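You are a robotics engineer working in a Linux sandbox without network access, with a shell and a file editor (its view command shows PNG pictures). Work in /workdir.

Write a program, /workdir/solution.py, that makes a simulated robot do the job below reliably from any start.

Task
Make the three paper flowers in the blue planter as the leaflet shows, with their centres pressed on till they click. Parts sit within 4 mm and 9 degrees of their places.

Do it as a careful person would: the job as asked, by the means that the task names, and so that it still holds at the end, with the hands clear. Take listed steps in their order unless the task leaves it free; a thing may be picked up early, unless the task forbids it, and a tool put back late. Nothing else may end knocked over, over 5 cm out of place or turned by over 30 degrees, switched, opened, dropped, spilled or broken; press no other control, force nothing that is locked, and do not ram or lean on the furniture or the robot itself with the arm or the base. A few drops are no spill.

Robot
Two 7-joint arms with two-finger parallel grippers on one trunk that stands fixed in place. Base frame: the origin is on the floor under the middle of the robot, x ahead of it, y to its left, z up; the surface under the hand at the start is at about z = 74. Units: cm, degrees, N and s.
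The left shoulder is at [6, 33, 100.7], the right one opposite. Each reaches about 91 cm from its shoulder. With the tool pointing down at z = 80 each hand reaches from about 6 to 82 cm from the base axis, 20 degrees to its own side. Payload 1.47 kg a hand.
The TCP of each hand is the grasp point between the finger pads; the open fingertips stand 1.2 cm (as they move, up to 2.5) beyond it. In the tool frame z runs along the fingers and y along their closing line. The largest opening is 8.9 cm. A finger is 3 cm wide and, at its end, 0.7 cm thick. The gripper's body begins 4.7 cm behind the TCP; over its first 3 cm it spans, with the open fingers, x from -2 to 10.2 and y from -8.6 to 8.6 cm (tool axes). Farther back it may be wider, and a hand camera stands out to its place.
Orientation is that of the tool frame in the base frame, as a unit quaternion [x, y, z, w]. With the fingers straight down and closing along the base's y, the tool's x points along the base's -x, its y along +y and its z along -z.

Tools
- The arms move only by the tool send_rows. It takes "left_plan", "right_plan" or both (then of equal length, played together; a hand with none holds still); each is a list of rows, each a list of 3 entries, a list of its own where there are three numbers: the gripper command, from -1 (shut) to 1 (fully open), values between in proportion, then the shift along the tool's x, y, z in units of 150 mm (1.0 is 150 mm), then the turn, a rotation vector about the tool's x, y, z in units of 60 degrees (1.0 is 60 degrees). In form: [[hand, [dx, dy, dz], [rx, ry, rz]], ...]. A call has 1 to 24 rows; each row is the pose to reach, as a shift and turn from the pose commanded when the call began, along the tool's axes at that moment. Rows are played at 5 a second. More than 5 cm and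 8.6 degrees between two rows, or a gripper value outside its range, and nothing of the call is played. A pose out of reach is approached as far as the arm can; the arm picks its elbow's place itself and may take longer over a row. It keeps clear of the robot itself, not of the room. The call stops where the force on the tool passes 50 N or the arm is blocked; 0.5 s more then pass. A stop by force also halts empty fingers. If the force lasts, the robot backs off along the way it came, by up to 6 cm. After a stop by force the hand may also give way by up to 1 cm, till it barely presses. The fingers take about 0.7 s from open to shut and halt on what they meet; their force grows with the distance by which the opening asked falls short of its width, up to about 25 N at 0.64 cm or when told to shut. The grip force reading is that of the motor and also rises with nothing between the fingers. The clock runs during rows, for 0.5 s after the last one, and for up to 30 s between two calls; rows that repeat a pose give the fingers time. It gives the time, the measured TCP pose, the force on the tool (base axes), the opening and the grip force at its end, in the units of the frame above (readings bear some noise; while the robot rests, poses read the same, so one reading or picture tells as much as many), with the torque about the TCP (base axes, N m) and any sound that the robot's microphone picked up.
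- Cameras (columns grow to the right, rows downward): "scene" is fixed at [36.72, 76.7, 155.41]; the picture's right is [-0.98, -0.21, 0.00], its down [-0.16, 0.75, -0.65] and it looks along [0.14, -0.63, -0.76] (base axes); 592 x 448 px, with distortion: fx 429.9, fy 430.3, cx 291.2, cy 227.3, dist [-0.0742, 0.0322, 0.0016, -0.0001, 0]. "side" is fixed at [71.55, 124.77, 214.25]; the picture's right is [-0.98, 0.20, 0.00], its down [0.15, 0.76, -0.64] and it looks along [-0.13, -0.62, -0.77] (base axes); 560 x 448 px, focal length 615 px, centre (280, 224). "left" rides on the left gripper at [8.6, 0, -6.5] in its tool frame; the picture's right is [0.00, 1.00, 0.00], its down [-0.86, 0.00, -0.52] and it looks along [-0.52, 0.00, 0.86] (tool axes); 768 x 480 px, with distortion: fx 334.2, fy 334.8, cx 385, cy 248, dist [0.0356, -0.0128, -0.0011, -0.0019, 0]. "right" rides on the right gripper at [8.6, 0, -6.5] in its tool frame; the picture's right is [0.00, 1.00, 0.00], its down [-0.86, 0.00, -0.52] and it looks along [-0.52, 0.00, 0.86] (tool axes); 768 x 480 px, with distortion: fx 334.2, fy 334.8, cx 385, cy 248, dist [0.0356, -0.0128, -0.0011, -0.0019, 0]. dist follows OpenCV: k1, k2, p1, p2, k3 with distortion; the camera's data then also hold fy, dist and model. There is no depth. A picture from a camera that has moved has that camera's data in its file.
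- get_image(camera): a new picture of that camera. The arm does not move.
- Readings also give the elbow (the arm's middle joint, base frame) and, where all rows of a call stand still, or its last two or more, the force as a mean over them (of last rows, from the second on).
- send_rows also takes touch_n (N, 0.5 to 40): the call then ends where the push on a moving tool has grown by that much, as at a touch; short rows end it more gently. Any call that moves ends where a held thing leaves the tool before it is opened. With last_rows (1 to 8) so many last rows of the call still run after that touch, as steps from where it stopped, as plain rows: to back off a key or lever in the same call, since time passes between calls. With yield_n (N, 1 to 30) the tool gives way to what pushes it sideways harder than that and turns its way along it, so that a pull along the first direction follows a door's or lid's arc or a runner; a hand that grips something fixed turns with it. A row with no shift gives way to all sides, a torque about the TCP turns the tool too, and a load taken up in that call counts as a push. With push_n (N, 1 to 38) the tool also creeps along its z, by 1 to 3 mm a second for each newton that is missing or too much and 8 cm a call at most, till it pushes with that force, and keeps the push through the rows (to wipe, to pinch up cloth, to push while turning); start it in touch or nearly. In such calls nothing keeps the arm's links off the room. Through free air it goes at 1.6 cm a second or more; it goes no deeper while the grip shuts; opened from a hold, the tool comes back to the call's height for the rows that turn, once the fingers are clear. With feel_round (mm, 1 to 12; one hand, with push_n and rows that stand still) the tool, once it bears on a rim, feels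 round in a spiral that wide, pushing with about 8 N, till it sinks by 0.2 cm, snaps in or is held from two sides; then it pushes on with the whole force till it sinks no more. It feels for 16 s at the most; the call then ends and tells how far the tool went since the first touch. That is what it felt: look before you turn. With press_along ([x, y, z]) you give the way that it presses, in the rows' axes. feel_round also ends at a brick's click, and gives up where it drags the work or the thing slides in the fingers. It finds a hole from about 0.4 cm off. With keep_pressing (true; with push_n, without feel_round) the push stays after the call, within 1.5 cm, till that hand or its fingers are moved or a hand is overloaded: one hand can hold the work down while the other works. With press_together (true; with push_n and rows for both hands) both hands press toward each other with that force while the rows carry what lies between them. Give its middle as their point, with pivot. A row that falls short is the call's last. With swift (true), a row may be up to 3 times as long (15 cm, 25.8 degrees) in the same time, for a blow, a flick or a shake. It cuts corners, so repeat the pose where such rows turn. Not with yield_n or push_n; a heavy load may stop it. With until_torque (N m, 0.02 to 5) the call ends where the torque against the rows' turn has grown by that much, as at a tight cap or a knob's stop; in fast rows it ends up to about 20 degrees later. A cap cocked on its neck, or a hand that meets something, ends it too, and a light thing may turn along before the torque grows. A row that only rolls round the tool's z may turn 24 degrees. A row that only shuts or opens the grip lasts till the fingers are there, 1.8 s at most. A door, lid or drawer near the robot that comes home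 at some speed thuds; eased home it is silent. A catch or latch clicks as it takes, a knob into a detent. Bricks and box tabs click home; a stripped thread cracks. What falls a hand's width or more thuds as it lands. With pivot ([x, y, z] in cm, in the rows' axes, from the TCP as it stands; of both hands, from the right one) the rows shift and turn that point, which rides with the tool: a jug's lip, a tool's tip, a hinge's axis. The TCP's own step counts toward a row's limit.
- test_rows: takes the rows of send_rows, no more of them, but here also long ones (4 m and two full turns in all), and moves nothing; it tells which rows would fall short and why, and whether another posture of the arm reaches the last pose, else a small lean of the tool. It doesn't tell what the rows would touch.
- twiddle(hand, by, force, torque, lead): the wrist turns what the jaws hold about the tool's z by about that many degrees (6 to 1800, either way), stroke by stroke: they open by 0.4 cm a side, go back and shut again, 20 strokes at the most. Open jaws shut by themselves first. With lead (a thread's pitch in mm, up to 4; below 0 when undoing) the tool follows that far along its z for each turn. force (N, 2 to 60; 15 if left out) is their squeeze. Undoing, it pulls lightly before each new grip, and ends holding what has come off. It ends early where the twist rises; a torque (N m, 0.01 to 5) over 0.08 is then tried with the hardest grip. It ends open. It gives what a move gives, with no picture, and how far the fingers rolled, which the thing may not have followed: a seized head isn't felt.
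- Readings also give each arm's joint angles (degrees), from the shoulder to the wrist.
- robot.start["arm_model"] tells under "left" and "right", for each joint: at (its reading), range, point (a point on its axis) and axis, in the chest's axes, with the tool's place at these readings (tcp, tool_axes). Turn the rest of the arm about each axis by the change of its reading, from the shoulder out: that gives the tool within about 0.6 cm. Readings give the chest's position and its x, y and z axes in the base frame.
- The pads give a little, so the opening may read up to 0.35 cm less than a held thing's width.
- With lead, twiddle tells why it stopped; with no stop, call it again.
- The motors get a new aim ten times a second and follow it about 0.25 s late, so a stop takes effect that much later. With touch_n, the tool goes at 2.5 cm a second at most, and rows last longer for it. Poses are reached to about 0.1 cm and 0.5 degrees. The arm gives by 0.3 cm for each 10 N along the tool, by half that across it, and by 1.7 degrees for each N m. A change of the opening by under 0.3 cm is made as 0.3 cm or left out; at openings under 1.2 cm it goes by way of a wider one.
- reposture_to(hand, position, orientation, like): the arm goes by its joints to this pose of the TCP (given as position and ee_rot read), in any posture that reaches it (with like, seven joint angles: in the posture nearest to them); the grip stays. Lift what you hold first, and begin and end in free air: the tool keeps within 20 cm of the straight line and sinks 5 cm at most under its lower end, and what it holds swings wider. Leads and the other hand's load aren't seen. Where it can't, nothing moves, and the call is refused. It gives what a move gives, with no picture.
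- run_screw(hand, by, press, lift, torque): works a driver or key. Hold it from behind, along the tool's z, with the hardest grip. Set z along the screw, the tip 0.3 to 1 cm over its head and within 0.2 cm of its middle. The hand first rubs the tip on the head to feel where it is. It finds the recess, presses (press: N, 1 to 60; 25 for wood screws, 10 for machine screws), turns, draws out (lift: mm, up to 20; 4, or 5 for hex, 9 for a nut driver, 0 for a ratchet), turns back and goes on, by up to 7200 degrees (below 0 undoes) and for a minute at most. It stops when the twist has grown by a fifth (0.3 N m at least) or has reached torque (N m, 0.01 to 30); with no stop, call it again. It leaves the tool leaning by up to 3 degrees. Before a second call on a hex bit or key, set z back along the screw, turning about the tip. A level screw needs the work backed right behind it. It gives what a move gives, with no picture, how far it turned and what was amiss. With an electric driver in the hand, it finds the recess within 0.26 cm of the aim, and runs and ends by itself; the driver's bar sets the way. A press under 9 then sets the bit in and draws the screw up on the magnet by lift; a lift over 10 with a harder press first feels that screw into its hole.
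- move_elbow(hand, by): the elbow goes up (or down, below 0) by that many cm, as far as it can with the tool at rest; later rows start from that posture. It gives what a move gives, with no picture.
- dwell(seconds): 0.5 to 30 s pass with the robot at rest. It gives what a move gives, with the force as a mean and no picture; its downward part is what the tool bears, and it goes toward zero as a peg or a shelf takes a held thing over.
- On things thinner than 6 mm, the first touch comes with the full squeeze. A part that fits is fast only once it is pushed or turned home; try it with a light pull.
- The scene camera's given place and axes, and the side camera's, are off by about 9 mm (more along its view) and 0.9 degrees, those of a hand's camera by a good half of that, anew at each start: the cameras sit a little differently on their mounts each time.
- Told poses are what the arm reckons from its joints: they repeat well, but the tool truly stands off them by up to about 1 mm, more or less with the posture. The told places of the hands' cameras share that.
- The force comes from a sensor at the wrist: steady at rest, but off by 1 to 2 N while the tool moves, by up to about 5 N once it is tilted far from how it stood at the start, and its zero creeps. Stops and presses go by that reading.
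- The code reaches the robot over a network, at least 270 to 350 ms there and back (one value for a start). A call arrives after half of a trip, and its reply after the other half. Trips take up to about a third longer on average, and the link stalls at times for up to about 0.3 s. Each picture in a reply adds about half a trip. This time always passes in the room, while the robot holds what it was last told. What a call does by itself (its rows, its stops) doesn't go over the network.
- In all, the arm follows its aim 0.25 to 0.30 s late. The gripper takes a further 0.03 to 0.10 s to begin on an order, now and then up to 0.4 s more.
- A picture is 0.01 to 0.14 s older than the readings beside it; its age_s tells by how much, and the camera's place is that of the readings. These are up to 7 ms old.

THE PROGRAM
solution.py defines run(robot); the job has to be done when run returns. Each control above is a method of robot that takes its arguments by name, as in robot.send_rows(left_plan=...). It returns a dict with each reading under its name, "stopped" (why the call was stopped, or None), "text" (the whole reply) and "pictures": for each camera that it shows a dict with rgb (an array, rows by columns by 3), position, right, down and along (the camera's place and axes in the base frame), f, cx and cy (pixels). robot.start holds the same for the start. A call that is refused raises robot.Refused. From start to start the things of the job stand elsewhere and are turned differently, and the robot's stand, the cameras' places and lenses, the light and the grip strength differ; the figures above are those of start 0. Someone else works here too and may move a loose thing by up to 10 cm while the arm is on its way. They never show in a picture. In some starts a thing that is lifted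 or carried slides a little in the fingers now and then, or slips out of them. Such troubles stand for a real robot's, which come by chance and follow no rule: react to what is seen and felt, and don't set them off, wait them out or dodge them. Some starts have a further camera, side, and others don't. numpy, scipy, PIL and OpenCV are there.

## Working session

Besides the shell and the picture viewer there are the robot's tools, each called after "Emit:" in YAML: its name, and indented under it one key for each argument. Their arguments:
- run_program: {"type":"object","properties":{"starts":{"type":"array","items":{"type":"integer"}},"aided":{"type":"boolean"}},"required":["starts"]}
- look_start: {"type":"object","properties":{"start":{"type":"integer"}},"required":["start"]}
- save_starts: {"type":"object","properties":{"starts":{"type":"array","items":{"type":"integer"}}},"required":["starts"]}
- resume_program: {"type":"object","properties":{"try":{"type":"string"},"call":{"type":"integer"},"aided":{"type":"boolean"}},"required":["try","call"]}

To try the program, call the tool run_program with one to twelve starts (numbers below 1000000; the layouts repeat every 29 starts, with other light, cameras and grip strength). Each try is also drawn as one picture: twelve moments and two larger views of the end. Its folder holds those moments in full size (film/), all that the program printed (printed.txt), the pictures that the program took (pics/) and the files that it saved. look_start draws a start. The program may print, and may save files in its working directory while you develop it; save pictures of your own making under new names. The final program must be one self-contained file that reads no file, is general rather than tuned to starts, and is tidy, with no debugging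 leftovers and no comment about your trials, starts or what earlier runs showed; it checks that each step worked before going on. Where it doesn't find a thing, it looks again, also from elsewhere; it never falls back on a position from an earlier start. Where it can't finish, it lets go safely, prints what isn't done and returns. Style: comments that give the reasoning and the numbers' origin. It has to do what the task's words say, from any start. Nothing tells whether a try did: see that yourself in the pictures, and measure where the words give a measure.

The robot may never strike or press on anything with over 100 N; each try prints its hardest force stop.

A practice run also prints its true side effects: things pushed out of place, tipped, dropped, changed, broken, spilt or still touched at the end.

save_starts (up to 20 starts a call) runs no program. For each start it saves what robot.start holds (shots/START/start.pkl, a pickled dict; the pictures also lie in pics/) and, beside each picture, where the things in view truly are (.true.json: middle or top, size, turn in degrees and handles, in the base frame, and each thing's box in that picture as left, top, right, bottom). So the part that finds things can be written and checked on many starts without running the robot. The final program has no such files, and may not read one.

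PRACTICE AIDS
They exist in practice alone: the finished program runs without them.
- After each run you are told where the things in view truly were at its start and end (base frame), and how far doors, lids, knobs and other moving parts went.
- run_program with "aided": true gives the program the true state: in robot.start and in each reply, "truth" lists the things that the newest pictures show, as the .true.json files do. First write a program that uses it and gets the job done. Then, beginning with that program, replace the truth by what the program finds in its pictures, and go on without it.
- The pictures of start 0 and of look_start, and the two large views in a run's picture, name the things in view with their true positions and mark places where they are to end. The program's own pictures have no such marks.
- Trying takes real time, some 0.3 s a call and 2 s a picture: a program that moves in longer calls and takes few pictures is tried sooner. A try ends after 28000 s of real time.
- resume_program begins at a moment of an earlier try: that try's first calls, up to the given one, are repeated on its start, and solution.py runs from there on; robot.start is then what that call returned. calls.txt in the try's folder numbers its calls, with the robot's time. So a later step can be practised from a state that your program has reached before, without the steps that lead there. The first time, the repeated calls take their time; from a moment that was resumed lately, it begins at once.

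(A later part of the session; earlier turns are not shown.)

View /workdir/w/m0.png

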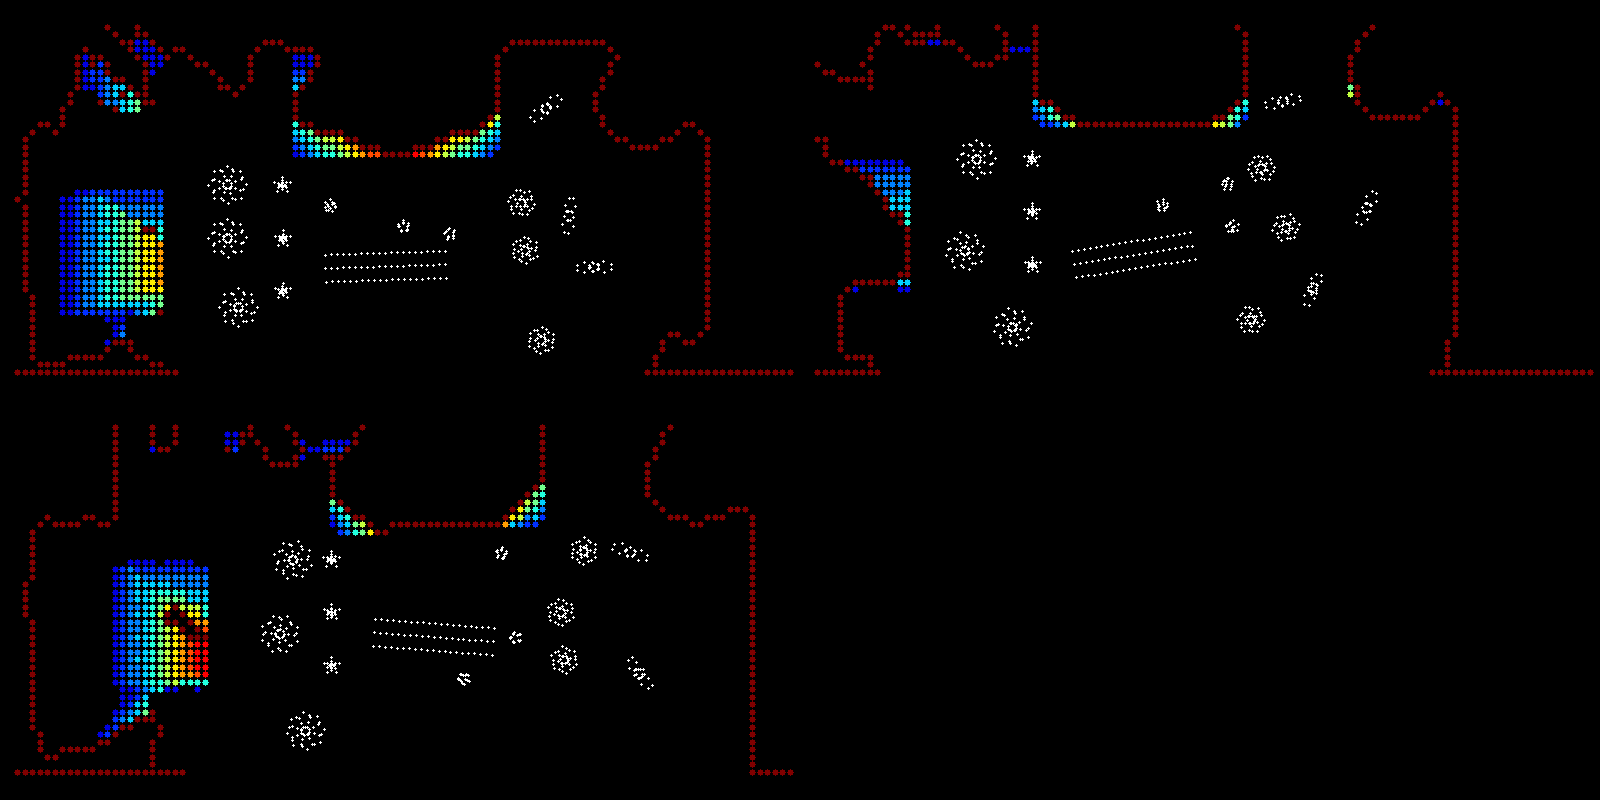

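```bash
cd /workdir/w; ls; wc src/*.py; cat src/a_base.py src/b_parts.py
```

```text
a.png
cal1.py
calib3.py
col1.py
dev_head.py
dv.py
e1.py
e2.py
e3.py
e4.py
e5.py
e6.py
e7.py
m0.png
m1.png
montage.py
rect.py
room_013_start0.png
room_013_start11.png
room_013_start4.png
src
t1.py
t2.py
t3.py
t4.py
t5.py
t_ik.py
t_shape.py
t_shape2.py
top.png
truth.py
v1.py
x_survey.py
xlib.py
  110   401  3038 src/a_base.py
  126   780  5702 src/b_parts.py
  287  1902 15423 src/c_vision.py
  148   842  7145 src/d_arm.py
  136   865  6593 src/e_motion.py
  227  1528 12532 src/f_bench.py
 1034  6318 50433 total
"""Make three paper flowers in the blue planter.

The hand cameras are calibrated on the planter's holes. Parts are found by colour and
located by fitting their outlines to several pictures. Each is taken by its hub with the
corners of the finger pads, the hand leaning so that its camera looks down the hub, and is
lowered on to its stem by sight and touch. Every step is checked before the next.

Units are cm, degrees and N. A pose is a 4x4 matrix in the base frame.
"""
import copy
import functools
import itertools

import cv2
import numpy as np
from scipy import ndimage
from scipy.optimize import least_squares
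from scipy.spatial.transform import Rotation


class Trouble(Exception):
    """A step went wrong, or cannot be done from the present state."""


# ---------------------------------------------------------------- geometry

UP = np.array([0.0, 0.0, 1.0])
norm = np.linalg.norm


def rotation(vector):
    return cv2.Rodrigues(np.radians(np.asarray(vector, float)))[0]


def turn_of(matrix):
    return np.degrees(Rotation.from_matrix(matrix[:3, :3]).as_rotvec())


def frame(point=(0, 0, 0), axes=None):
    pose = np.eye(4)
    pose[:3, 3] = point
    if axes is not None:
        pose[:3, :3] = axes
    return pose


def inverse(pose):
    return frame(-pose[:3, 3] @ pose[:3, :3], pose[:3, :3].T)


def apply(pose, points):
    return np.asarray(points, float) @ pose[:3, :3].T + pose[:3, 3]


def shifted(pose, vector):
    return frame(pose[:3, 3] + vector, pose[:3, :3])


def spin(angle):
    return frame(axes=rotation(UP * angle))


def heading(vector):
    return np.degrees(np.arctan2(vector[1], vector[0]))


def angle_between(a, b):
    return np.degrees(np.arctan2(norm(np.cross(a, b)), np.dot(a, b)))


def wrap(angle, period=360.0):
    return (angle + period / 2) % period - period / 2


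def tipped(axis):
    """The shortest rotation that takes z to this axis."""
    about = np.cross(UP, axis)
    about = about / norm(about) if norm(about) > 1e-6 else np.array([1.0, 0, 0])
    return rotation(about * angle_between(UP, axis))


def leaning(yaw, pitch):
    """Tool axes. At pitch 0 the fingers point down; at yaw 0 the camera is on the robot's side.
    A pitch below 0 leans the hand away from the camera, which then rides over the fingertips."""
    return rotation([0, 0, yaw]) @ rotation([0, 180 - pitch, 0])


def between(start, end, part):
    turn = turn_of(inverse(start) @ end)
    return frame(start[:3, 3] * (1 - part) + end[:3, 3] * part, start[:3, :3] @ rotation(turn * part))


def circle(radius, z, count=20):
    angles = np.arange(count) * 2 * np.pi / count
    return np.column_stack([radius * np.cos(angles), radius * np.sin(angles), np.full(count, z)])


def lathe(*profile):
    """Points of a round solid, from (radius, height) pairs."""
    return np.vstack([circle(radius, z) for radius, z in profile])


def grid(*ranges):
    return np.stack(np.meshgrid(*ranges, indexing="ij"), -1)


def corners(low, high):
    return grid(*zip(low, high)).reshape(-1, 3).astype(float)


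# ---------------------------------------------------------------- the things of the job

TABLE = 74.0
BOARD = 0.8                      # thickness of the boards that some parts lie on
PLANTER_SIZE = (24.0, 5.4, 4.7)
HOLES = (-8.8, 8.8, 0.0)         # along the planter; the ends first, as the tall flower overhangs them
HOLE_DEPTH = 3.5
SOCKET_HEIGHT = 2.8              # the stems wait in wooden sockets
COLLAR = 5.25                    # a stem's foot to the top of its collar
TIP = 3.1                        # length of the thin wooden tip over the green shaft


class Kind:
    """A shape, as measured in calibrated close-ups. Its frame is at its foot, z along its axis.
    The outlines are convex solids and thin sheets; folds is its symmetry, 0 if it is round."""

    def __init__(self, name, solids, sheets=(), radius=0.0, bore=0.0, folds=0):
        self.name, self.radius, self.bore, self.folds = name, radius, bore, folds
        outlines = list(solids) + list(sheets)
        self.points = np.vstack(outlines)
        self.cuts = np.cumsum([len(outline) for outline in outlines])[:-1]
        self.solids = len(solids)
        self.height = max(solid[:, 2].max() for solid in solids)
        self.span = norm(self.points[:, :2], axis=1).max()
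        self.middle = np.array([0, 0, (self.points[:, 2].min() + self.height) / 2])
        self.cloud = np.vstack([solid[::4] for solid in solids] + [sheet[::3] for sheet in sheets])
        self.blank, self.blank_side = None, 0   # a piece of another colour, seen from above (1) or below (-1)

    def above(self, depth):
        """What shows of this shape when it stands so deep in a hole."""
        shape = copy.copy(self)
        shape.points = np.maximum(self.points, [-np.inf, -np.inf, depth])
        return shape


def petalled(name, radius, height, bore, folds, profile, cup):
    """A hub with petals. A petal's profile lists radius, half width and height; its sides curl up."""
    r, half, z = np.array(profile).T
    side = np.column_stack([r, half, z + cup * half ** 2])
    petal = np.vstack([side, side[::-1] * [1, -1, 1]])
    petals = [apply(spin(360 * i / folds), petal) for i in range(folds)]
    return Kind(name, [lathe((radius, 0), (radius, height))], petals, radius, bore, folds)


def stem_kind(name, length):
    """Only the green of a stem is drawn, as its tip has the colour of the table."""
    shaft = lathe((0.52, 0), (0.52, length - TIP))
    collar = lathe((0.52, COLLAR - 0.65), (0.9, COLLAR - 0.2), (0.9, COLLAR))
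    kind = Kind(name, [shaft, collar], radius=0.52)
    kind.height, kind.middle = length, UP * length / 2
    kind.blank, kind.blank_side = Kind("tip", [lathe((0.29, length - TIP), (0.29, length))]), 1
    kind.cloud = np.vstack([circle(0.3 if z > length - TIP else 0.52, z, 4) for z in np.arange(length, 0, -1.1)]
                           + [circle(0.9, COLLAR, 6)])
    return kind


def planter_kind():
    length, width, height = PLANTER_SIZE
    kind = Kind("planter", [corners((-length / 2, -width / 2, 0), (length / 2, width / 2, height))], folds=2)
    kind.cloud = grid(np.linspace(-length / 2, length / 2, 21), [-width / 2, 0, width / 2],
                      np.linspace(1, height, 4)).reshape(-1, 3)
    return kind


PLANTER = planter_kind()
SOCKET = Kind("socket", [lathe((1.6, 0), (1.6, SOCKET_HEIGHT))])
SHORT, TALL = stem_kind("short stem", 13.6), stem_kind("tall stem", 17.6)
LEAF = petalled("leaf pair", 0.92, 1.33, 0.62, 2, cup=-0.03, profile=[
    (0.9, 0.3, 0.2), (1.2, 0.55, 0.24), (1.6, 0.87, 0.36), (2.0, 1.06, 0.5), (2.4, 1.12, 0.64),
    (3.0, 0.92, 0.88), (3.5, 0.5, 1.13), (3.97, 0.01, 1.38)])
LARGE = petalled("large ring", 0.8, 1.1, 0.35, 8, cup=-0.04, profile=[
    (0.8, 0.33, 0.2), (1.6, 0.7, 0.4), (2.3, 1.06, 0.66), (2.7, 1.04, 0.84), (3.1, 0.93, 1.03),
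    (3.5, 0.62, 1.28), (3.79, 0.08, 1.48)])
SMALL = petalled("small ring", 0.8, 1.3, 0.35, 6, cup=-0.04, profile=[
    (0.8, 0.2, 0.12), (1.2, 0.5, 0.27), (1.6, 0.78, 0.47), (1.97, 0.89, 0.7), (2.27, 0.79, 0.88),
    (2.53, 0.49, 1.06), (2.67, 0.05, 1.2)])
CENTRE = Kind("centre", [lathe((1.04, 0), (1.04, 1.15), (0.8, 1.55))], radius=1.04, bore=0.33)
CENTRE.blank, CENTRE.blank_side = Kind("bore", [circle(CENTRE.bore, 0)]), -1
STEMS = (SHORT, TALL)


class Thing:
    def __init__(self, kind, colour, pose):
        self.kind, self.colour, self.pose = kind, colour, pose
        self.flower = None    # the hole of the planter that it is mounted over
        self.sunk = 0.0       # how much of its height is out of sight

    def __str__(self):
        return f"{self.colour} {self.kind.name}"

    @property
    def shape(self):
        return self.kind.above(self.sunk) if self.sunk else self.kind

    @property
    def top(self):
        return apply(self.pose, self.kind.points)[:, 2].max()

    @property
    def middle(self):
        return apply(self.pose, self.kind.middle)

    @property
    def cloud(self):
        return apply(self.pose, self.kind.cloud)

    @property
    def tilt(self):
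        return angle_between(self.pose[:3, 2], UP)


def fingertip(gap):
    """How far the fingertips stand beyond the TCP. Each finger swings on 5.5 cm links."""
    return np.sqrt(5.5 ** 2 - (gap / 2 - 0.9) ** 2) - 3.0


def finger_boxes(gap):
    """The finger on the +y side as boxes in the tool frame: pad, back plate, and links."""
    tip, y = fingertip(gap), gap / 2
    return [((-1.5, y, tip - 3.9), (1.5, y + 0.7, tip)),
            ((-0.9, y, tip - 3.9), (0.9, y + 1.4, tip - 0.9)),
            ((-1.5, y, tip - 5.3), (1.5, y + 2.2, tip - 3.6)),
            ((-1.5, y, tip - 6.5), (1.5, y + 3.6, tip - 4.9)),
            ((-1.5, 0, -9.0), (1.5, max(6.3, y + 4.2), tip - 6.0))]
```

```bash
cd /workdir/w; cat src/c_vision.py
```

```text
# ---------------------------------------------------------------- vision

CAMERA_IN_TOOL = frame((8.6, 0, -6.5), np.array([[0, 1, 0], [-0.8562, 0, -0.5166], [-0.5166, 0, 0.8562]]).T)

# Colours as (log R/G, log B/G) less those of the table in the same camera, which takes out shade
# and colour cast. Wood has several: the table, its dark grain, its glare, and the boards.
COLOURS = {"wood": [(0.0, 0.0), (0.04, -0.07), (-0.05, 0.08), (-0.10, -0.01)],
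           "white": [(-0.21, 0.22)], "blue": [(-0.39, 0.39)], "pink": [(0.33, 0.46)],
           "purple": [(0.03, 0.71)], "orange": [(0.19, -0.29)], "yellow": [(-0.06, -0.63), (0.05, -0.6)],
           "green": [(-0.57, -0.27), (-0.48, -0.33)]}
NAMES = list(COLOURS)
# Petals tint their own shadow, and the planter's sides are as blue as its top. These are told
# from the thing by being darker than the brightest of it nearby, by this much (log).
SHADOW = {"pink": 0.7, "orange": 0.7, "purple": 0.7, "blue": 0.5}


def chroma(rgb):
    """Per pixel: log R/G, log B/G, log G, and by how much overexposure may have cut the first."""
    r, g, b = np.moveaxis(np.log(rgb.astype(np.float32) + 4), -1, 0)
    return np.stack([r - g, b - g, g, np.float32(0.2) * (rgb[..., 0] > 248)], -1)


def colour_distances(tones):
    slack = tones[..., 3] / 2
    red, blue = tones[..., 0] + slack, tones[..., 1]
    return np.sqrt([np.min([np.maximum(np.abs(red - a) - slack, 0) ** 2 + (blue - b) ** 2 for a, b in centres], axis=0)
                    for centres in COLOURS.values()])


def likeness(tones, colour, cell):
    """From 0 to 1: whether each pixel is nearer to this colour than to any other."""
    distances, own = colour_distances(tones), NAMES.index(colour)
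    labels = distances.argmin(0)
    # Blends at an edge pass through third colours, so only those that fill some area are rivals.
    rivals = [i for i in range(len(NAMES)) if i != own
              and (NAMES[i] == "wood" or cv2.erode((labels == i).astype(np.uint8), disc(0.25 / cell)).any())]
    lead = distances[rivals].min(0) - distances[own] + 0.12 * (colour == "green")   # blur eats into dark green
    like = np.clip(0.5 + lead / 0.12, 0, 1)
    if colour in SHADOW:
        nearby = np.ones((int(1.0 / cell) | 1,) * 2, np.uint8)
        brightest = cv2.dilate(np.where(like > 0.9, tones[..., 2], -9).astype(np.float32), nearby)
        like *= np.clip(0.5 + (tones[..., 2] - brightest + SHADOW[colour]) / 0.3, 0, 1)
    if colour == "yellow":   # a centre's bore shows as a dark spot within the yellow
        light = tones[..., 2].astype(np.float32)
        like *= np.clip((light - cv2.morphologyEx(light, cv2.MORPH_CLOSE, disc(0.45 / cell)) + 0.6) / 0.35, 0, 1)
    return like.astype(np.float32)


def disc(radius):
    return cv2.getStructuringElement(cv2.MORPH_ELLIPSE, (2 * round(radius) + 1,) * 2)


def paint(canvas, kind, pixels, value=255):
    """Fill a shape's silhouette, given the pixels of its points."""
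    for i, outline in enumerate(np.split(np.round(pixels * 8).astype(np.int32), kind.cuts)):
        cv2.fillPoly(canvas, [cv2.convexHull(outline) if i < kind.solids else outline], value, shift=3)


class View:
    """A picture of a hand camera, with the state of that hand when it was taken."""

    def __init__(self, picture, arm):
        self.arm, self.rgb, self.gap = arm, picture["rgb"], arm.gap
        axes = np.column_stack([picture[name] for name in ("right", "down", "along")])
        self.told = frame(picture["position"], Rotation.from_matrix(axes).as_matrix())
        self.focal = np.array([picture["f"], picture.get("fy", picture["f"])])
        self.centre = np.array([picture["cx"], picture["cy"]])
        self.lens = np.array(picture.get("dist", np.zeros(5)), float)
        self.size = np.array(self.rgb.shape[1::-1])
        self.load, self.hold = arm.load, arm.hold

    @property
    def camera(self):
        return shifted(self.told @ self.arm.mount, self.arm.offset)

    @property
    def tool(self):
        return shifted(self.told @ inverse(CAMERA_IN_TOOL), self.arm.offset)

    def labels(self):
        tones = chroma(cv2.GaussianBlur(self.rgb, (0, 0), 0.8)) - self.arm.table_colour
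        return colour_distances(tones).argmin(0).astype(np.uint8)

    def bare(self):
        """Where the picture shows a stretch of wood, rather than a speck of brown in something else."""
        wood = (self.labels == NAMES.index("wood")) & (chroma(self.rgb)[..., 2] > self.arm.table_colour[2] - 1.1)
        return cv2.erode(cv2.morphologyEx(wood.astype(np.uint8), cv2.MORPH_OPEN, disc(9)), disc(2)) * self.unhidden()

    def distort(self, flat):
        """Pixels of points on the camera's plane z = 1. The lens model holds only within the picture."""
        k1, k2, p1, p2, k3 = self.lens
        x, y = flat[..., 0], flat[..., 1]
        r2 = np.minimum(x * x + y * y, 2.2)
        radial = 1 + r2 * (k1 + r2 * (k2 + r2 * k3))
        bent = np.stack([x * radial + 2 * p1 * x * y + p2 * (r2 + 2 * x * x),
                         y * radial + 2 * p2 * x * y + p1 * (r2 + 2 * y * y)], -1)
        return bent * self.focal + self.centre

    def project(self, points):
        local = apply(inverse(self.camera), points)
        return self.distort(np.clip(local[..., :2] / np.maximum(local[..., 2:], 0.1), -9, 9))

    def sample(self, image, pixels, blend=cv2.INTER_LINEAR):
        return cv2.remap(image, pixels.astype(np.float32), None, blend)

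    def unhidden(self, shapes=()):
        """1 where neither the fingers nor these shapes (kind, pose) are, with 5 pixels to spare."""
        fingers = Kind("fingers", [corners(*box) * [1, side, 1] for box in finger_boxes(self.gap)[:4] for side in (1, -1)])
        canvas = np.zeros(self.rgb.shape[:2], np.uint8)
        for kind, pose in [(fingers, self.tool), *shapes]:
            paint(canvas, kind, self.project(apply(pose, kind.points)))
        canvas[[0, -1]] = canvas[:, [0, -1]] = 255
        return (cv2.dilate(canvas, disc(5)) == 0).astype(np.uint8)


class Patch:
    """An undistorted cut-out round a shape, with cells of a given size at the shape's distance.
    It holds how much each cell looks like the shape, to be compared with the drawn silhouette."""

    def __init__(self, view, shape, colour, pose, hidden=(), margin=0.6, cell=0.06):
        self.view, self.shape, self.cell, self.back = view, shape, cell, inverse(view.camera)
        local = apply(self.back @ pose, shape.points)
        self.scale = max(local[:, 2].mean(), 5.0) / cell
        flat = local[:, :2] / np.maximum(local[:, 2:], 2.0) * self.scale
        edge = view.size / 2 / view.focal * self.scale
        self.corner = np.floor(np.clip(flat.min(0) - margin / cell, -edge, edge))
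        far = np.clip(flat.max(0) + margin / cell, -edge, edge)
        self.width, self.height = np.maximum(far - self.corner, 2).astype(int)
        cells = grid(np.arange(self.height), np.arange(self.width))[..., ::-1]
        pixels = view.distort((cells + self.corner) / self.scale)
        smooth = cv2.GaussianBlur(view.rgb, (0, 0), max(0.6, 0.4 * view.focal[0] / self.scale))
        self.tones = chroma(view.sample(smooth, pixels)) - view.arm.table_colour
        self.weight = view.sample(view.unhidden(hidden), pixels).astype(np.float32)
        self.seen = likeness(self.tones, colour, cell) if colour else None

    def cells(self, pose, points):
        local = apply(self.back @ pose, points)
        return local[:, :2] / np.maximum(local[:, 2:], 1.0) * self.scale - self.corner

    def draw(self, pose, shape=None):
        """A silhouette, drawn three times as fine for soft edges."""
        shape = shape or self.shape
        canvas = np.zeros((3 * self.height, 3 * self.width), np.uint8)
        paint(canvas, shape, 3 * self.cells(pose, shape.points) + 1)
        if shape.blank and (inverse(self.back @ pose)[2, 3] - shape.blank.middle[2]) * shape.blank_side > 0:
            paint(canvas, shape.blank, 3 * self.cells(pose, shape.blank.points) + 1, 0)
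        return cv2.resize(canvas, (self.width, self.height), interpolation=cv2.INTER_AREA) / np.float32(255)

    def difference(self, pose):
        """Drawn less seen. Blur moves all colour edges in or out a little, so an even rim is taken off."""
        drawn = self.draw(pose)
        wrong, rim = (cv2.GaussianBlur(image * self.weight, (0, 0), 1.3) for image in
                      (drawn - self.seen, cv2.morphologyEx(drawn, cv2.MORPH_GRADIENT, disc(1))))
        return wrong - rim * np.clip(np.vdot(wrong, rim) / (np.vdot(rim, rim) + 1), -0.6, 0.6)

    def areas(self, pose):
        """The areas that disagree, that are drawn and in sight, and that are drawn at all."""
        drawn = self.draw(pose)
        wrong = np.clip(2 * np.abs(self.difference(pose)) - 0.4, 0, 1) * cv2.dilate(drawn, disc(0.3 / self.cell))
        return np.array([wrong.sum(), (drawn * self.weight).sum(), drawn.sum()]) * self.cell ** 2


def bore_patch(view, kind, pose):
    """The mouth of a hub's bore: what differs from the flat top round it."""
    mouth, inner, outer = (Kind("disc", [circle(radius, kind.height)]) for radius in
                           (kind.bore, kind.bore + 0.08, kind.radius - 0.08))
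    patch = Patch(view, mouth, None, pose, margin=0.5, cell=0.03)
    top = patch.draw(pose, outer)
    rim = (top - patch.draw(pose, inner) > 0.5) & (patch.weight > 0)
    patch.weight *= top * rim.any()
    unlike = norm(patch.tones[..., :3] - np.median(patch.tones[rim if rim.any() else top >= 0], axis=0)[:3], axis=-1)
    patch.seen = np.clip((unlike - 0.15) / 0.25, 0, 1).astype(np.float32)
    return patch


def misfit(patches, pose):
    """The share of the visible silhouette that disagrees with the pictures; 1 if little is visible."""
    wrong, visible, drawn = sum(patch.areas(pose) for patch in patches)
    return wrong / visible if visible > 0.1 * drawn + 0.5 else 1.0


def fit(patches, kind, expected, spread, start=None, rounds=10):
    """The pose whose silhouettes agree best with the patches (Gauss-Newton), and its cost.
    spread says how far off the expected pose may be: along its axes, and about them through the middle."""
    def posed(change):
        turn = rotation(change[3:])
        return expected @ frame(change[:3] + kind.middle - turn @ kind.middle, turn)

    def residual(change):
        # Scaled so that 10 cm of outline that lie 0.2 mm off count about as much as one spread.
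        pose = posed(change)
        return np.concatenate([patch.difference(pose).ravel() * 30 * patch.cell for patch in patches] + [change / spread])

    offset = np.eye(4) if start is None else inverse(expected) @ start
    change = np.r_[apply(offset, kind.middle) - kind.middle, turn_of(offset)]
    lever = max(1.5, kind.span, kind.height / 2)
    probes = 0.7 * patches[0].cell * np.r_[np.ones(3), np.full(3, np.degrees(1 / lever))]
    now = residual(change)
    for _ in range(rounds):
        jacobian = np.column_stack([(residual(change + probe) - residual(change - probe)) / (2 * probe.sum())
                                    for probe in np.diag(probes)])
        step = -np.linalg.solve(jacobian.T @ jacobian, jacobian.T @ now)
        after, step = min(((residual(change + step * gain), step * gain) for gain in (0.4, 1.0, 2.5)),
                          key=lambda trial: norm(trial[0]))
        if norm(after) > norm(now):
            break
        now, change = after, change + step
        if np.abs(step / probes).max() < 0.1:
            break
    return posed(change), float(now @ now)


class Map:
    """The share of the views that show each colour at the cells of a level plane."""
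    CELL = 0.3
    XY = grid(np.arange(26, 104, CELL), np.arange(-78, 78, CELL))

    def __init__(self, views, z, shapes=()):
        points = np.dstack([self.XY, np.full(self.XY.shape[:2], z)])
        self.votes = np.zeros((len(NAMES), *self.XY.shape[:2]), np.float32)
        for view in views:
            pixels = view.project(points)
            load = [(view.load.kind, view.tool @ view.hold)] if view.load else []
            labels = view.sample((view.labels + 1) * view.unhidden([*shapes, *load]), pixels, cv2.INTER_NEAREST)
            self.votes += labels == np.arange(1, len(NAMES) + 1)[:, None, None]
        self.count = self.votes.sum(0)

    def share(self, colour):
        return self.votes[NAMES.index(colour)] / np.maximum(self.count, 1)

    @classmethod
    def bare(cls, views, z):
        """The cells at this height through which some view sees wood."""
        points = np.dstack([cls.XY, np.full(cls.XY.shape[:2], z)])
        return np.any([view.sample(view.bare, view.project(points), cv2.INTER_NEAREST) for view in views], axis=0)

    @classmethod
    def footprint(cls, kind, pose, grow=0.0):
        canvas = np.zeros(cls.XY.shape[:2], np.uint8)
        paint(canvas, kind, (apply(pose, kind.points)[:, 1::-1] - cls.XY[0, 0, ::-1]) / cls.CELL)
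        return cv2.dilate(canvas, disc(grow / cls.CELL)) > 0

    @classmethod
    def matches(cls, share, kind, least, most):
        """Poses at which the shape's top view is full of the colour and a band round it is not."""
        size = int((kind.span + 2.0) / cls.CELL)
        yaws = np.arange(0, 360 / kind.folds, 60 / kind.span) if kind.folds else [0.0]
        scores = []
        for yaw in yaws:
            inside = np.zeros((2 * size + 1,) * 2, np.uint8)
            paint(inside, kind, apply(spin(yaw), kind.points)[:, 1::-1] / cls.CELL + size)
            band = cv2.dilate(inside, disc(1.8 / cls.CELL)) - cv2.dilate(inside, disc(0.3 / cls.CELL))
            scores.append(cv2.filter2D(share, -1, inside / inside.sum() - band / band.sum()))
        best, which = np.max(scores, axis=0), np.argmax(scores, axis=0)
        for _ in range(most):
            cell = np.unravel_index(best.argmax(), best.shape)
            if best[cell] < least:
                return
            yield frame((*cls.XY[cell], TABLE)) @ spin(yaws[which[cell]])
            best[norm(cls.XY - cls.XY[cell], axis=-1) < max(2.0, 0.9 * kind.span)] = 0


def find_hole(view, point):
    """The middle of the planter's dark hole near this point, on the level of the point; or None."""
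    cell, size = 0.05, 44
    cells = grid(*[np.arange(-size, size + 1) * cell] * 2)
    pixels = view.project(point + np.dstack([cells, np.zeros(cells.shape[:2])]))
    load = [(view.load.kind, view.tool @ view.hold)] if view.load else []
    unhidden = view.sample(view.unhidden(load), pixels) > 0
    blue = view.sample(view.rgb[..., 2].astype(np.float32), pixels)
    depth = blue / np.maximum(cv2.morphologyEx(cv2.blur(blue, (3, 3)), cv2.MORPH_CLOSE, disc(0.9 / cell)), 1)
    blobs, count = ndimage.label((depth < 0.62) & unhidden)
    for blob in (blobs == i + 1 for i in range(count)):
        if not 0.8 < blob.sum() * cell ** 2 < 1.5:   # the holes are 1.2 cm across
            continue
        middle = cells[blob].mean(0)
        radius = norm(cells - middle, axis=-1)
        around = (radius > 0.8) & (radius < 1.0)
        on_top = view.sample(view.labels, pixels, cv2.INTER_NEAREST)[around] == NAMES.index("blue")
        if radius[blob].max() < 0.75 and unhidden[radius < 0.8].all() and on_top.mean() > 0.6:
            dark = np.clip((0.85 - depth) / 0.3, 0, 1) * (radius < 0.8)
            return point + np.r_[np.tensordot(dark, cells, 2) / dark.sum(), 0]
    return None
```

```bash
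cd /workdir/w; cat src/d_arm.py src/e_motion.py
```

```text
# ---------------------------------------------------------------- arms

FULL_GAP = 8.9
WRIST_BEHIND = 24.7   # from the TCP back to the sixth joint, by the arm model
REACH = 63.5          # shoulder to wrist: 64.9 at full stretch, where the arm moves badly
NEAREST = 27.0        # nearer than this the forearm folds on to the upper arm


class Arm:
    """One arm with its gripper and camera. Poses are where the camera says that the tool is."""

    def __init__(self, robot, name, readings):
        self.robot, self.name, self.readings = robot, name, readings
        self.side = 1 if name == "left" else -1
        model = robot.start["arm_model"][name]
        chest = frame(readings["chest position"], np.array(readings["chest axes"]).T)
        self.zero = np.array(model["at"])
        self.limits = np.array(model["range"]) + [6, -6]
        self.pivots = apply(chest, model["point"])
        self.axes = np.array(model["axis"]) @ chest[:3, :3].T
        self.axes /= norm(self.axes, axis=1, keepdims=True)
        self.tool = chest @ frame(model["tcp"], Rotation.from_matrix(np.array(model["tool_axes"]).T).as_matrix())
        self.shoulder = self.pivots[0]
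        self.mount = np.eye(4)        # the camera's true seat, seen from its told one
        self.offset = np.zeros(3)     # takes this arm's measurements into the frame of both
        self.error = np.eye(4)        # the tool by the camera less the tool by the joints, up to 2.5 mm
        self.table_colour = None
        self.opening = self.gap
        self.load = None              # the thing in the fingers
        self.hold = None              # its pose in the tool frame

    @property
    def joints(self):
        return np.array(self.readings[self.name + "_joint angles"], float)

    @property
    def gap(self):
        return float(self.readings[self.name + "_finger_gap"])

    @property
    def force(self):
        return np.array(self.readings[self.name + "_force"], float)

    @property
    def told(self):
        axes = Rotation.from_quat(self.readings[self.name + "_ee_rot"]).as_matrix()
        return frame(self.readings[self.name + "_position"], axes)

    @property
    def pose(self):
        told = self.told
        return frame(told[:3, 3] + self.error[:3, 3], told[:3, :3] @ self.error[:3, :3])

    def forward(self, joints):
        """The tool's pose, and each joint's point and axis."""
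        axes, point = np.eye(3), np.zeros(3)
        pivots, hinges = np.empty((7, 3)), np.empty((7, 3))
        for i, turn in enumerate(self.axes * (joints - self.zero)[:, None]):
            pivots[i], hinges[i] = axes @ self.pivots[i] + point, axes @ self.axes[i]
            axes = axes @ rotation(turn)
            point = pivots[i] - axes @ self.pivots[i]
        return frame(point, axes) @ self.tool, pivots, hinges

    def solve(self, pose):
        """Joint angles for a pose, or None. The spare freedom keeps the third and fifth joints near
        zero: the elbow then stands over the line from shoulder to wrist, not out in the room."""
        wrist = pose[:3, 3] - WRIST_BEHIND * pose[:3, 2] - self.shoulder
        if norm(wrist) > REACH + 8:   # the sixth joint lies 7.6 beside the tool's axis
            return None
        joints = np.array([-self.side * heading(wrist), 15, 0, 85, 0, 70, 0])
        now, _, hinges = self.forward(joints)
        rest = now[:3, :3].T @ pose[:3, :3]
        roll = heading([rest[0, 0] + rest[1, 1], rest[1, 0] - rest[0, 1]])
        joints[6] = roll * np.sign(hinges[6] @ now[:3, 2])
        dislike = np.array([0, 0, 16, 0, 1, 0, 0])
        for _ in range(25):
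            now, pivots, hinges = self.forward(joints)
            miss = np.r_[pose[:3, 3] - now[:3, 3], 20 * np.radians(turn_of(pose[:3, :3] @ now[:3, :3].T))]
            if np.abs(miss).max() < 0.05:
                joints[6] = wrap(joints[6])
                inside = np.all((joints > self.limits[:, 0]) & (joints < self.limits[:, 1]))
                return joints if inside and NEAREST < norm(pivots[5] - self.shoulder) < REACH else None
            jacobian = np.vstack([np.cross(hinges, now[:3, 3] - pivots).T, 20 * hinges.T])
            left, gains, right = np.linalg.svd(jacobian)
            step = np.degrees((miss @ left * gains / (gains ** 2 + 0.3)) @ right[:6])
            spare = right[6]
            step -= 0.7 * spare * (spare @ (dislike * (joints + step))) / (spare @ (dislike * spare) + 0.05)
            joints += step * min(1, 25 / np.abs(step).max())
            joints[3] = max(joints[3], 12)
        return None

    def call(self, control, **arguments):
        try:
            reply = getattr(self.robot, control)(**arguments)
        except self.robot.Refused as refusal:
            raise Trouble(f"{control} was refused: {refusal}") from None
        self.readings.update(reply)
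        if self.load:
            self.load.pose = self.pose @ self.hold
        return reply

    def send(self, poses, **options):
        back = inverse(self.pose)
        command = float(np.clip(2 * self.opening / FULL_GAP - 1, -1, 1))
        rows = [[command, ((back @ pose)[:3, 3] / 15).tolist(), (turn_of(back @ pose) / 60).tolist()] for pose in poses]
        return self.call("send_rows", **{self.name + "_plan": rows}, **options)

    def line(self, goal, step=2.5, **options):
        """Go straight to a pose; the reply says whether something stopped the tool."""
        while True:
            start = self.pose
            way = inverse(start) @ goal
            count = int(max(norm(way[:3, 3]) / step, norm(turn_of(way)) / 6)) + 1
            reply = self.send([between(start, goal, (i + 1) / count) for i in range(min(count, 24))], **options)
            if count <= 24 or reply["stopped"]:
                return reply

    def move(self, goal, step=2.5):
        """Go straight to a pose through what should be free air."""
        reply = self.line(goal, step)
        if reply["stopped"] or norm(self.pose[:3, 3] - goal[:3, 3]) > 1:
            raise Trouble(f"the {self.name} arm fell short: {reply['stopped']}")

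    def swing(self, goal, joints):
        """Go by the joints. Long runs of rows would let the elbow drift."""
        axes = Rotation.from_matrix(goal[:3, :3] @ self.error[:3, :3].T)
        reply = self.call("reposture_to", hand=self.name, position=(goal[:3, 3] - self.error[:3, 3]).tolist(),
                          orientation=axes.as_quat().tolist(), like=joints.tolist())
        if reply["stopped"]:
            raise Trouble(f"the {self.name} arm was stopped: {reply['stopped']}")

    def grip(self, opening):
        self.opening = opening
        return self.send([self.pose] * 2)

    def look(self):
        view = View(self.call("get_image", camera=self.name)["pictures"][self.name], self)
        self.trust(view)
        return view

    def trust(self, view):
        """The camera's place agrees with the pictures better than the told pose of the tool does."""
        told, seen = self.told, view.tool
        self.error = frame(seen[:3, 3] - told[:3, 3], told[:3, :3].T @ seen[:3, :3])
        if self.load:
            self.load.pose = seen @ self.hold


# ---------------------------------------------------------------- moving among things

# The rest of the hand as boxes in the tool frame, +y half: the body in three steps, the box on
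# its back, the camera and the camera's stalk. Measured in the fixed cameras' pictures.
HAND = [((-2.3, 0, -8), (2.3, 5.2, -4.7)), ((-3.0, 0, -11.5), (3.0, 5.2, -8)),
        ((-3.8, 0, -16), (3.8, 5.2, -11.5)), ((-5.5, 0, -12), (-3.2, 1.8, -8)),
        ((7.2, 0, -10), (11.3, 2.2, -5.8)), ((3.5, 0, -13.5), (8.5, 1.2, -8.5))]
LINK_RADII = np.array([9.0, 8.0, 8.0, 7.0, 5.5])
ROOMY = 2.5   # clearance for moves by the joints, whose path is known only to about 1 cm


def links(pose, pivots, hinges):
    """The arm as a chain of points: shoulder, elbow, both ends of the forearm, and down the wrist."""
    forearm = hinges[4] * (hinges[4] @ (pivots[5] - pivots[3]))
    return np.vstack([pivots[0], pivots[3], pivots[5] - forearm, pivots[5], apply(pose, [(0, 0, -25), (0, 0, -19)])])


def box_distance(points, boxes):
    low, high = np.array(boxes, float).transpose(1, 0, 2)
    outside = np.maximum(np.maximum(low - points[:, None], points[:, None] - high), 0)
    return np.sqrt((outside ** 2).sum(-1).min(initial=1e4))


def clearance(arm, pose, joints, gap, cloud, mate=None, load=None):
    """How far the arm, hand and load (kind, pose in the tool) stay from a cloud of points and the table.
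    The points of mate, the flower that is being worked on, do not count against pads and load."""
    boxes = finger_boxes(gap) + HAND
    back = inverse(pose)

    def near(points):
        local = apply(back, points)
        local = local[norm(local - [1, 0, -5], axis=1) < 19]
        local[:, 1] = np.abs(local[:, 1])
        return local

    room = box_distance(near(cloud), boxes)
    if mate is not None:
        room = min(room, box_distance(near(mate), boxes[2:]))
    lowest = np.array(boxes[2:], float).mean(1) @ (pose[2, :3] * [1, 0, 1]) + pose[2, 3] - np.array(
        [np.abs(pose[2, :3]) @ [(b[0] - a[0]) / 2, b[1], (b[2] - a[2]) / 2] for a, b in boxes[2:]])
    room = min(room, lowest.min() - TABLE - BOARD)
    if load:
        kind, hold = load
        local = apply(inverse(pose @ hold), cloud) - kind.middle
        beside = np.maximum(norm(local[:, :2], axis=1) - kind.span, 0)
        room = min(room, np.hypot(beside, np.maximum(np.abs(local[:, 2]) - kind.height / 2, 0)).min())
    chain = links(*arm.forward(joints))
    for start, end, radius in zip(chain, chain[1:], LINK_RADII):
        way, points = end - start, cloud - start
        along = np.clip(points @ way / (way @ way), 0, 1)
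        room = min(room, np.sqrt(((points - along[:, None] * way) ** 2).sum(1).min()) - radius)
    return min(room, (chain[2:, 2] - LINK_RADII[1:]).min() - TABLE - BOARD)


def arm_cloud(arm):
    """An arm at rest, as points that the other arm must keep clear of."""
    chain = links(*arm.forward(arm.joints))
    ball = lathe((0.7, -0.7), (1, 0), (0.7, 0.7))[::3]
    skin = [start + (end - start) * part + ball * radius for start, end, radius in zip(chain, chain[1:], LINK_RADII)
            for part in np.linspace(0, 1, int(norm(end - start) / 7) + 2)]
    hand = np.vstack([corners(*box) * [1, side, 1] for box in finger_boxes(arm.gap) + HAND for side in (1, -1)])
    return np.vstack(skin + [apply(arm.pose, hand)])


class Route:
    """Plans one arm's way among fixed points, with the opening and the load that it has now."""

    def __init__(self, arm, cloud):
        self.arm, self.cloud = arm, cloud
        self.load = (arm.load.kind, arm.hold) if arm.load else None

    def room(self, pose, joints):
        """Clearance, counting the table and the pegs on the boards against fingertips and load too."""
        ends = apply(pose, corners(*finger_boxes(self.arm.gap)[0]) * [1, 0, 1])
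        if self.load:
            ends = np.vstack([ends, apply(pose @ self.load[1], self.load[0].points)])
        return min(clearance(self.arm, pose, joints, self.arm.gap, self.cloud, load=self.load),
                   ends[:, 2].min() - TABLE - BOARD)

    def ladder(self, pose, joints):
        """Roomy places on the way straight up from a pose, bending in or out where the reach ends."""
        least = min(self.room(pose, joints) - 0.3, 1.0)
        rungs = []
        for _ in range(10):
            if self.room(pose, joints) > ROOMY:
                rungs.append((pose, joints))
            inwards = (self.arm.shoulder - pose[:3, 3]) * [1, 1, 0]
            for bend in (0, 1.5, 3, -1.5, -3):
                higher = shifted(pose, 3 * UP + bend * inwards / norm(inwards))
                solved = self.arm.solve(higher)
                if solved is not None and self.room(higher, solved) > least:
                    pose, joints = higher, solved
                    break
            else:
                break
        return rungs

    def free(self, start, end):
        """Whether the way by the joints is roomy, and sags less than the 5 cm that the robot allows."""
        count = int(np.abs((end[1] - start[1]) * [1, 1, 0.7, 0.8, 0.5, 0.5, 0.25]).max() / 3) + 2
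        floor = min(start[0][2, 3], end[0][2, 3]) - 4
        for part in sorted(np.arange(1, count) / count, key=lambda part: abs(part - 0.5)):
            joints = start[1] + (end[1] - start[1]) * part
            pose = self.arm.forward(joints)[0]
            if pose[2, 3] < floor or self.room(pose, joints) < ROOMY:
                return False
        return True

    def plan(self, goal):
        """The lowest pair of rungs, over the tool and over the goal, with a free way between."""
        joints = self.arm.solve(goal)
        if joints is None:
            return None
        pairs = itertools.product(enumerate(self.ladder(self.arm.pose, self.arm.joints)),
                                  enumerate(self.ladder(goal, joints)))
        for (_, start), (_, end) in sorted(pairs, key=lambda pair: pair[0][0] + pair[1][0]):
            if self.free(start, end):
                return start, end
        return None

    def follow(self, goal):
        """Go to the goal; False if there is no way."""
        for _ in range(4):
            plan = self.plan(goal)
            if plan is None:
                return False
            start, end = plan
            if norm(start[0][:3, 3] - self.arm.pose[:3, 3]) < 0.1:
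                self.arm.swing(*end)
                if end[0] is not goal:
                    self.arm.move(goal)
                return True
            self.arm.move(start[0])   # then plan again, from the posture that the arm has chosen
        return False
```

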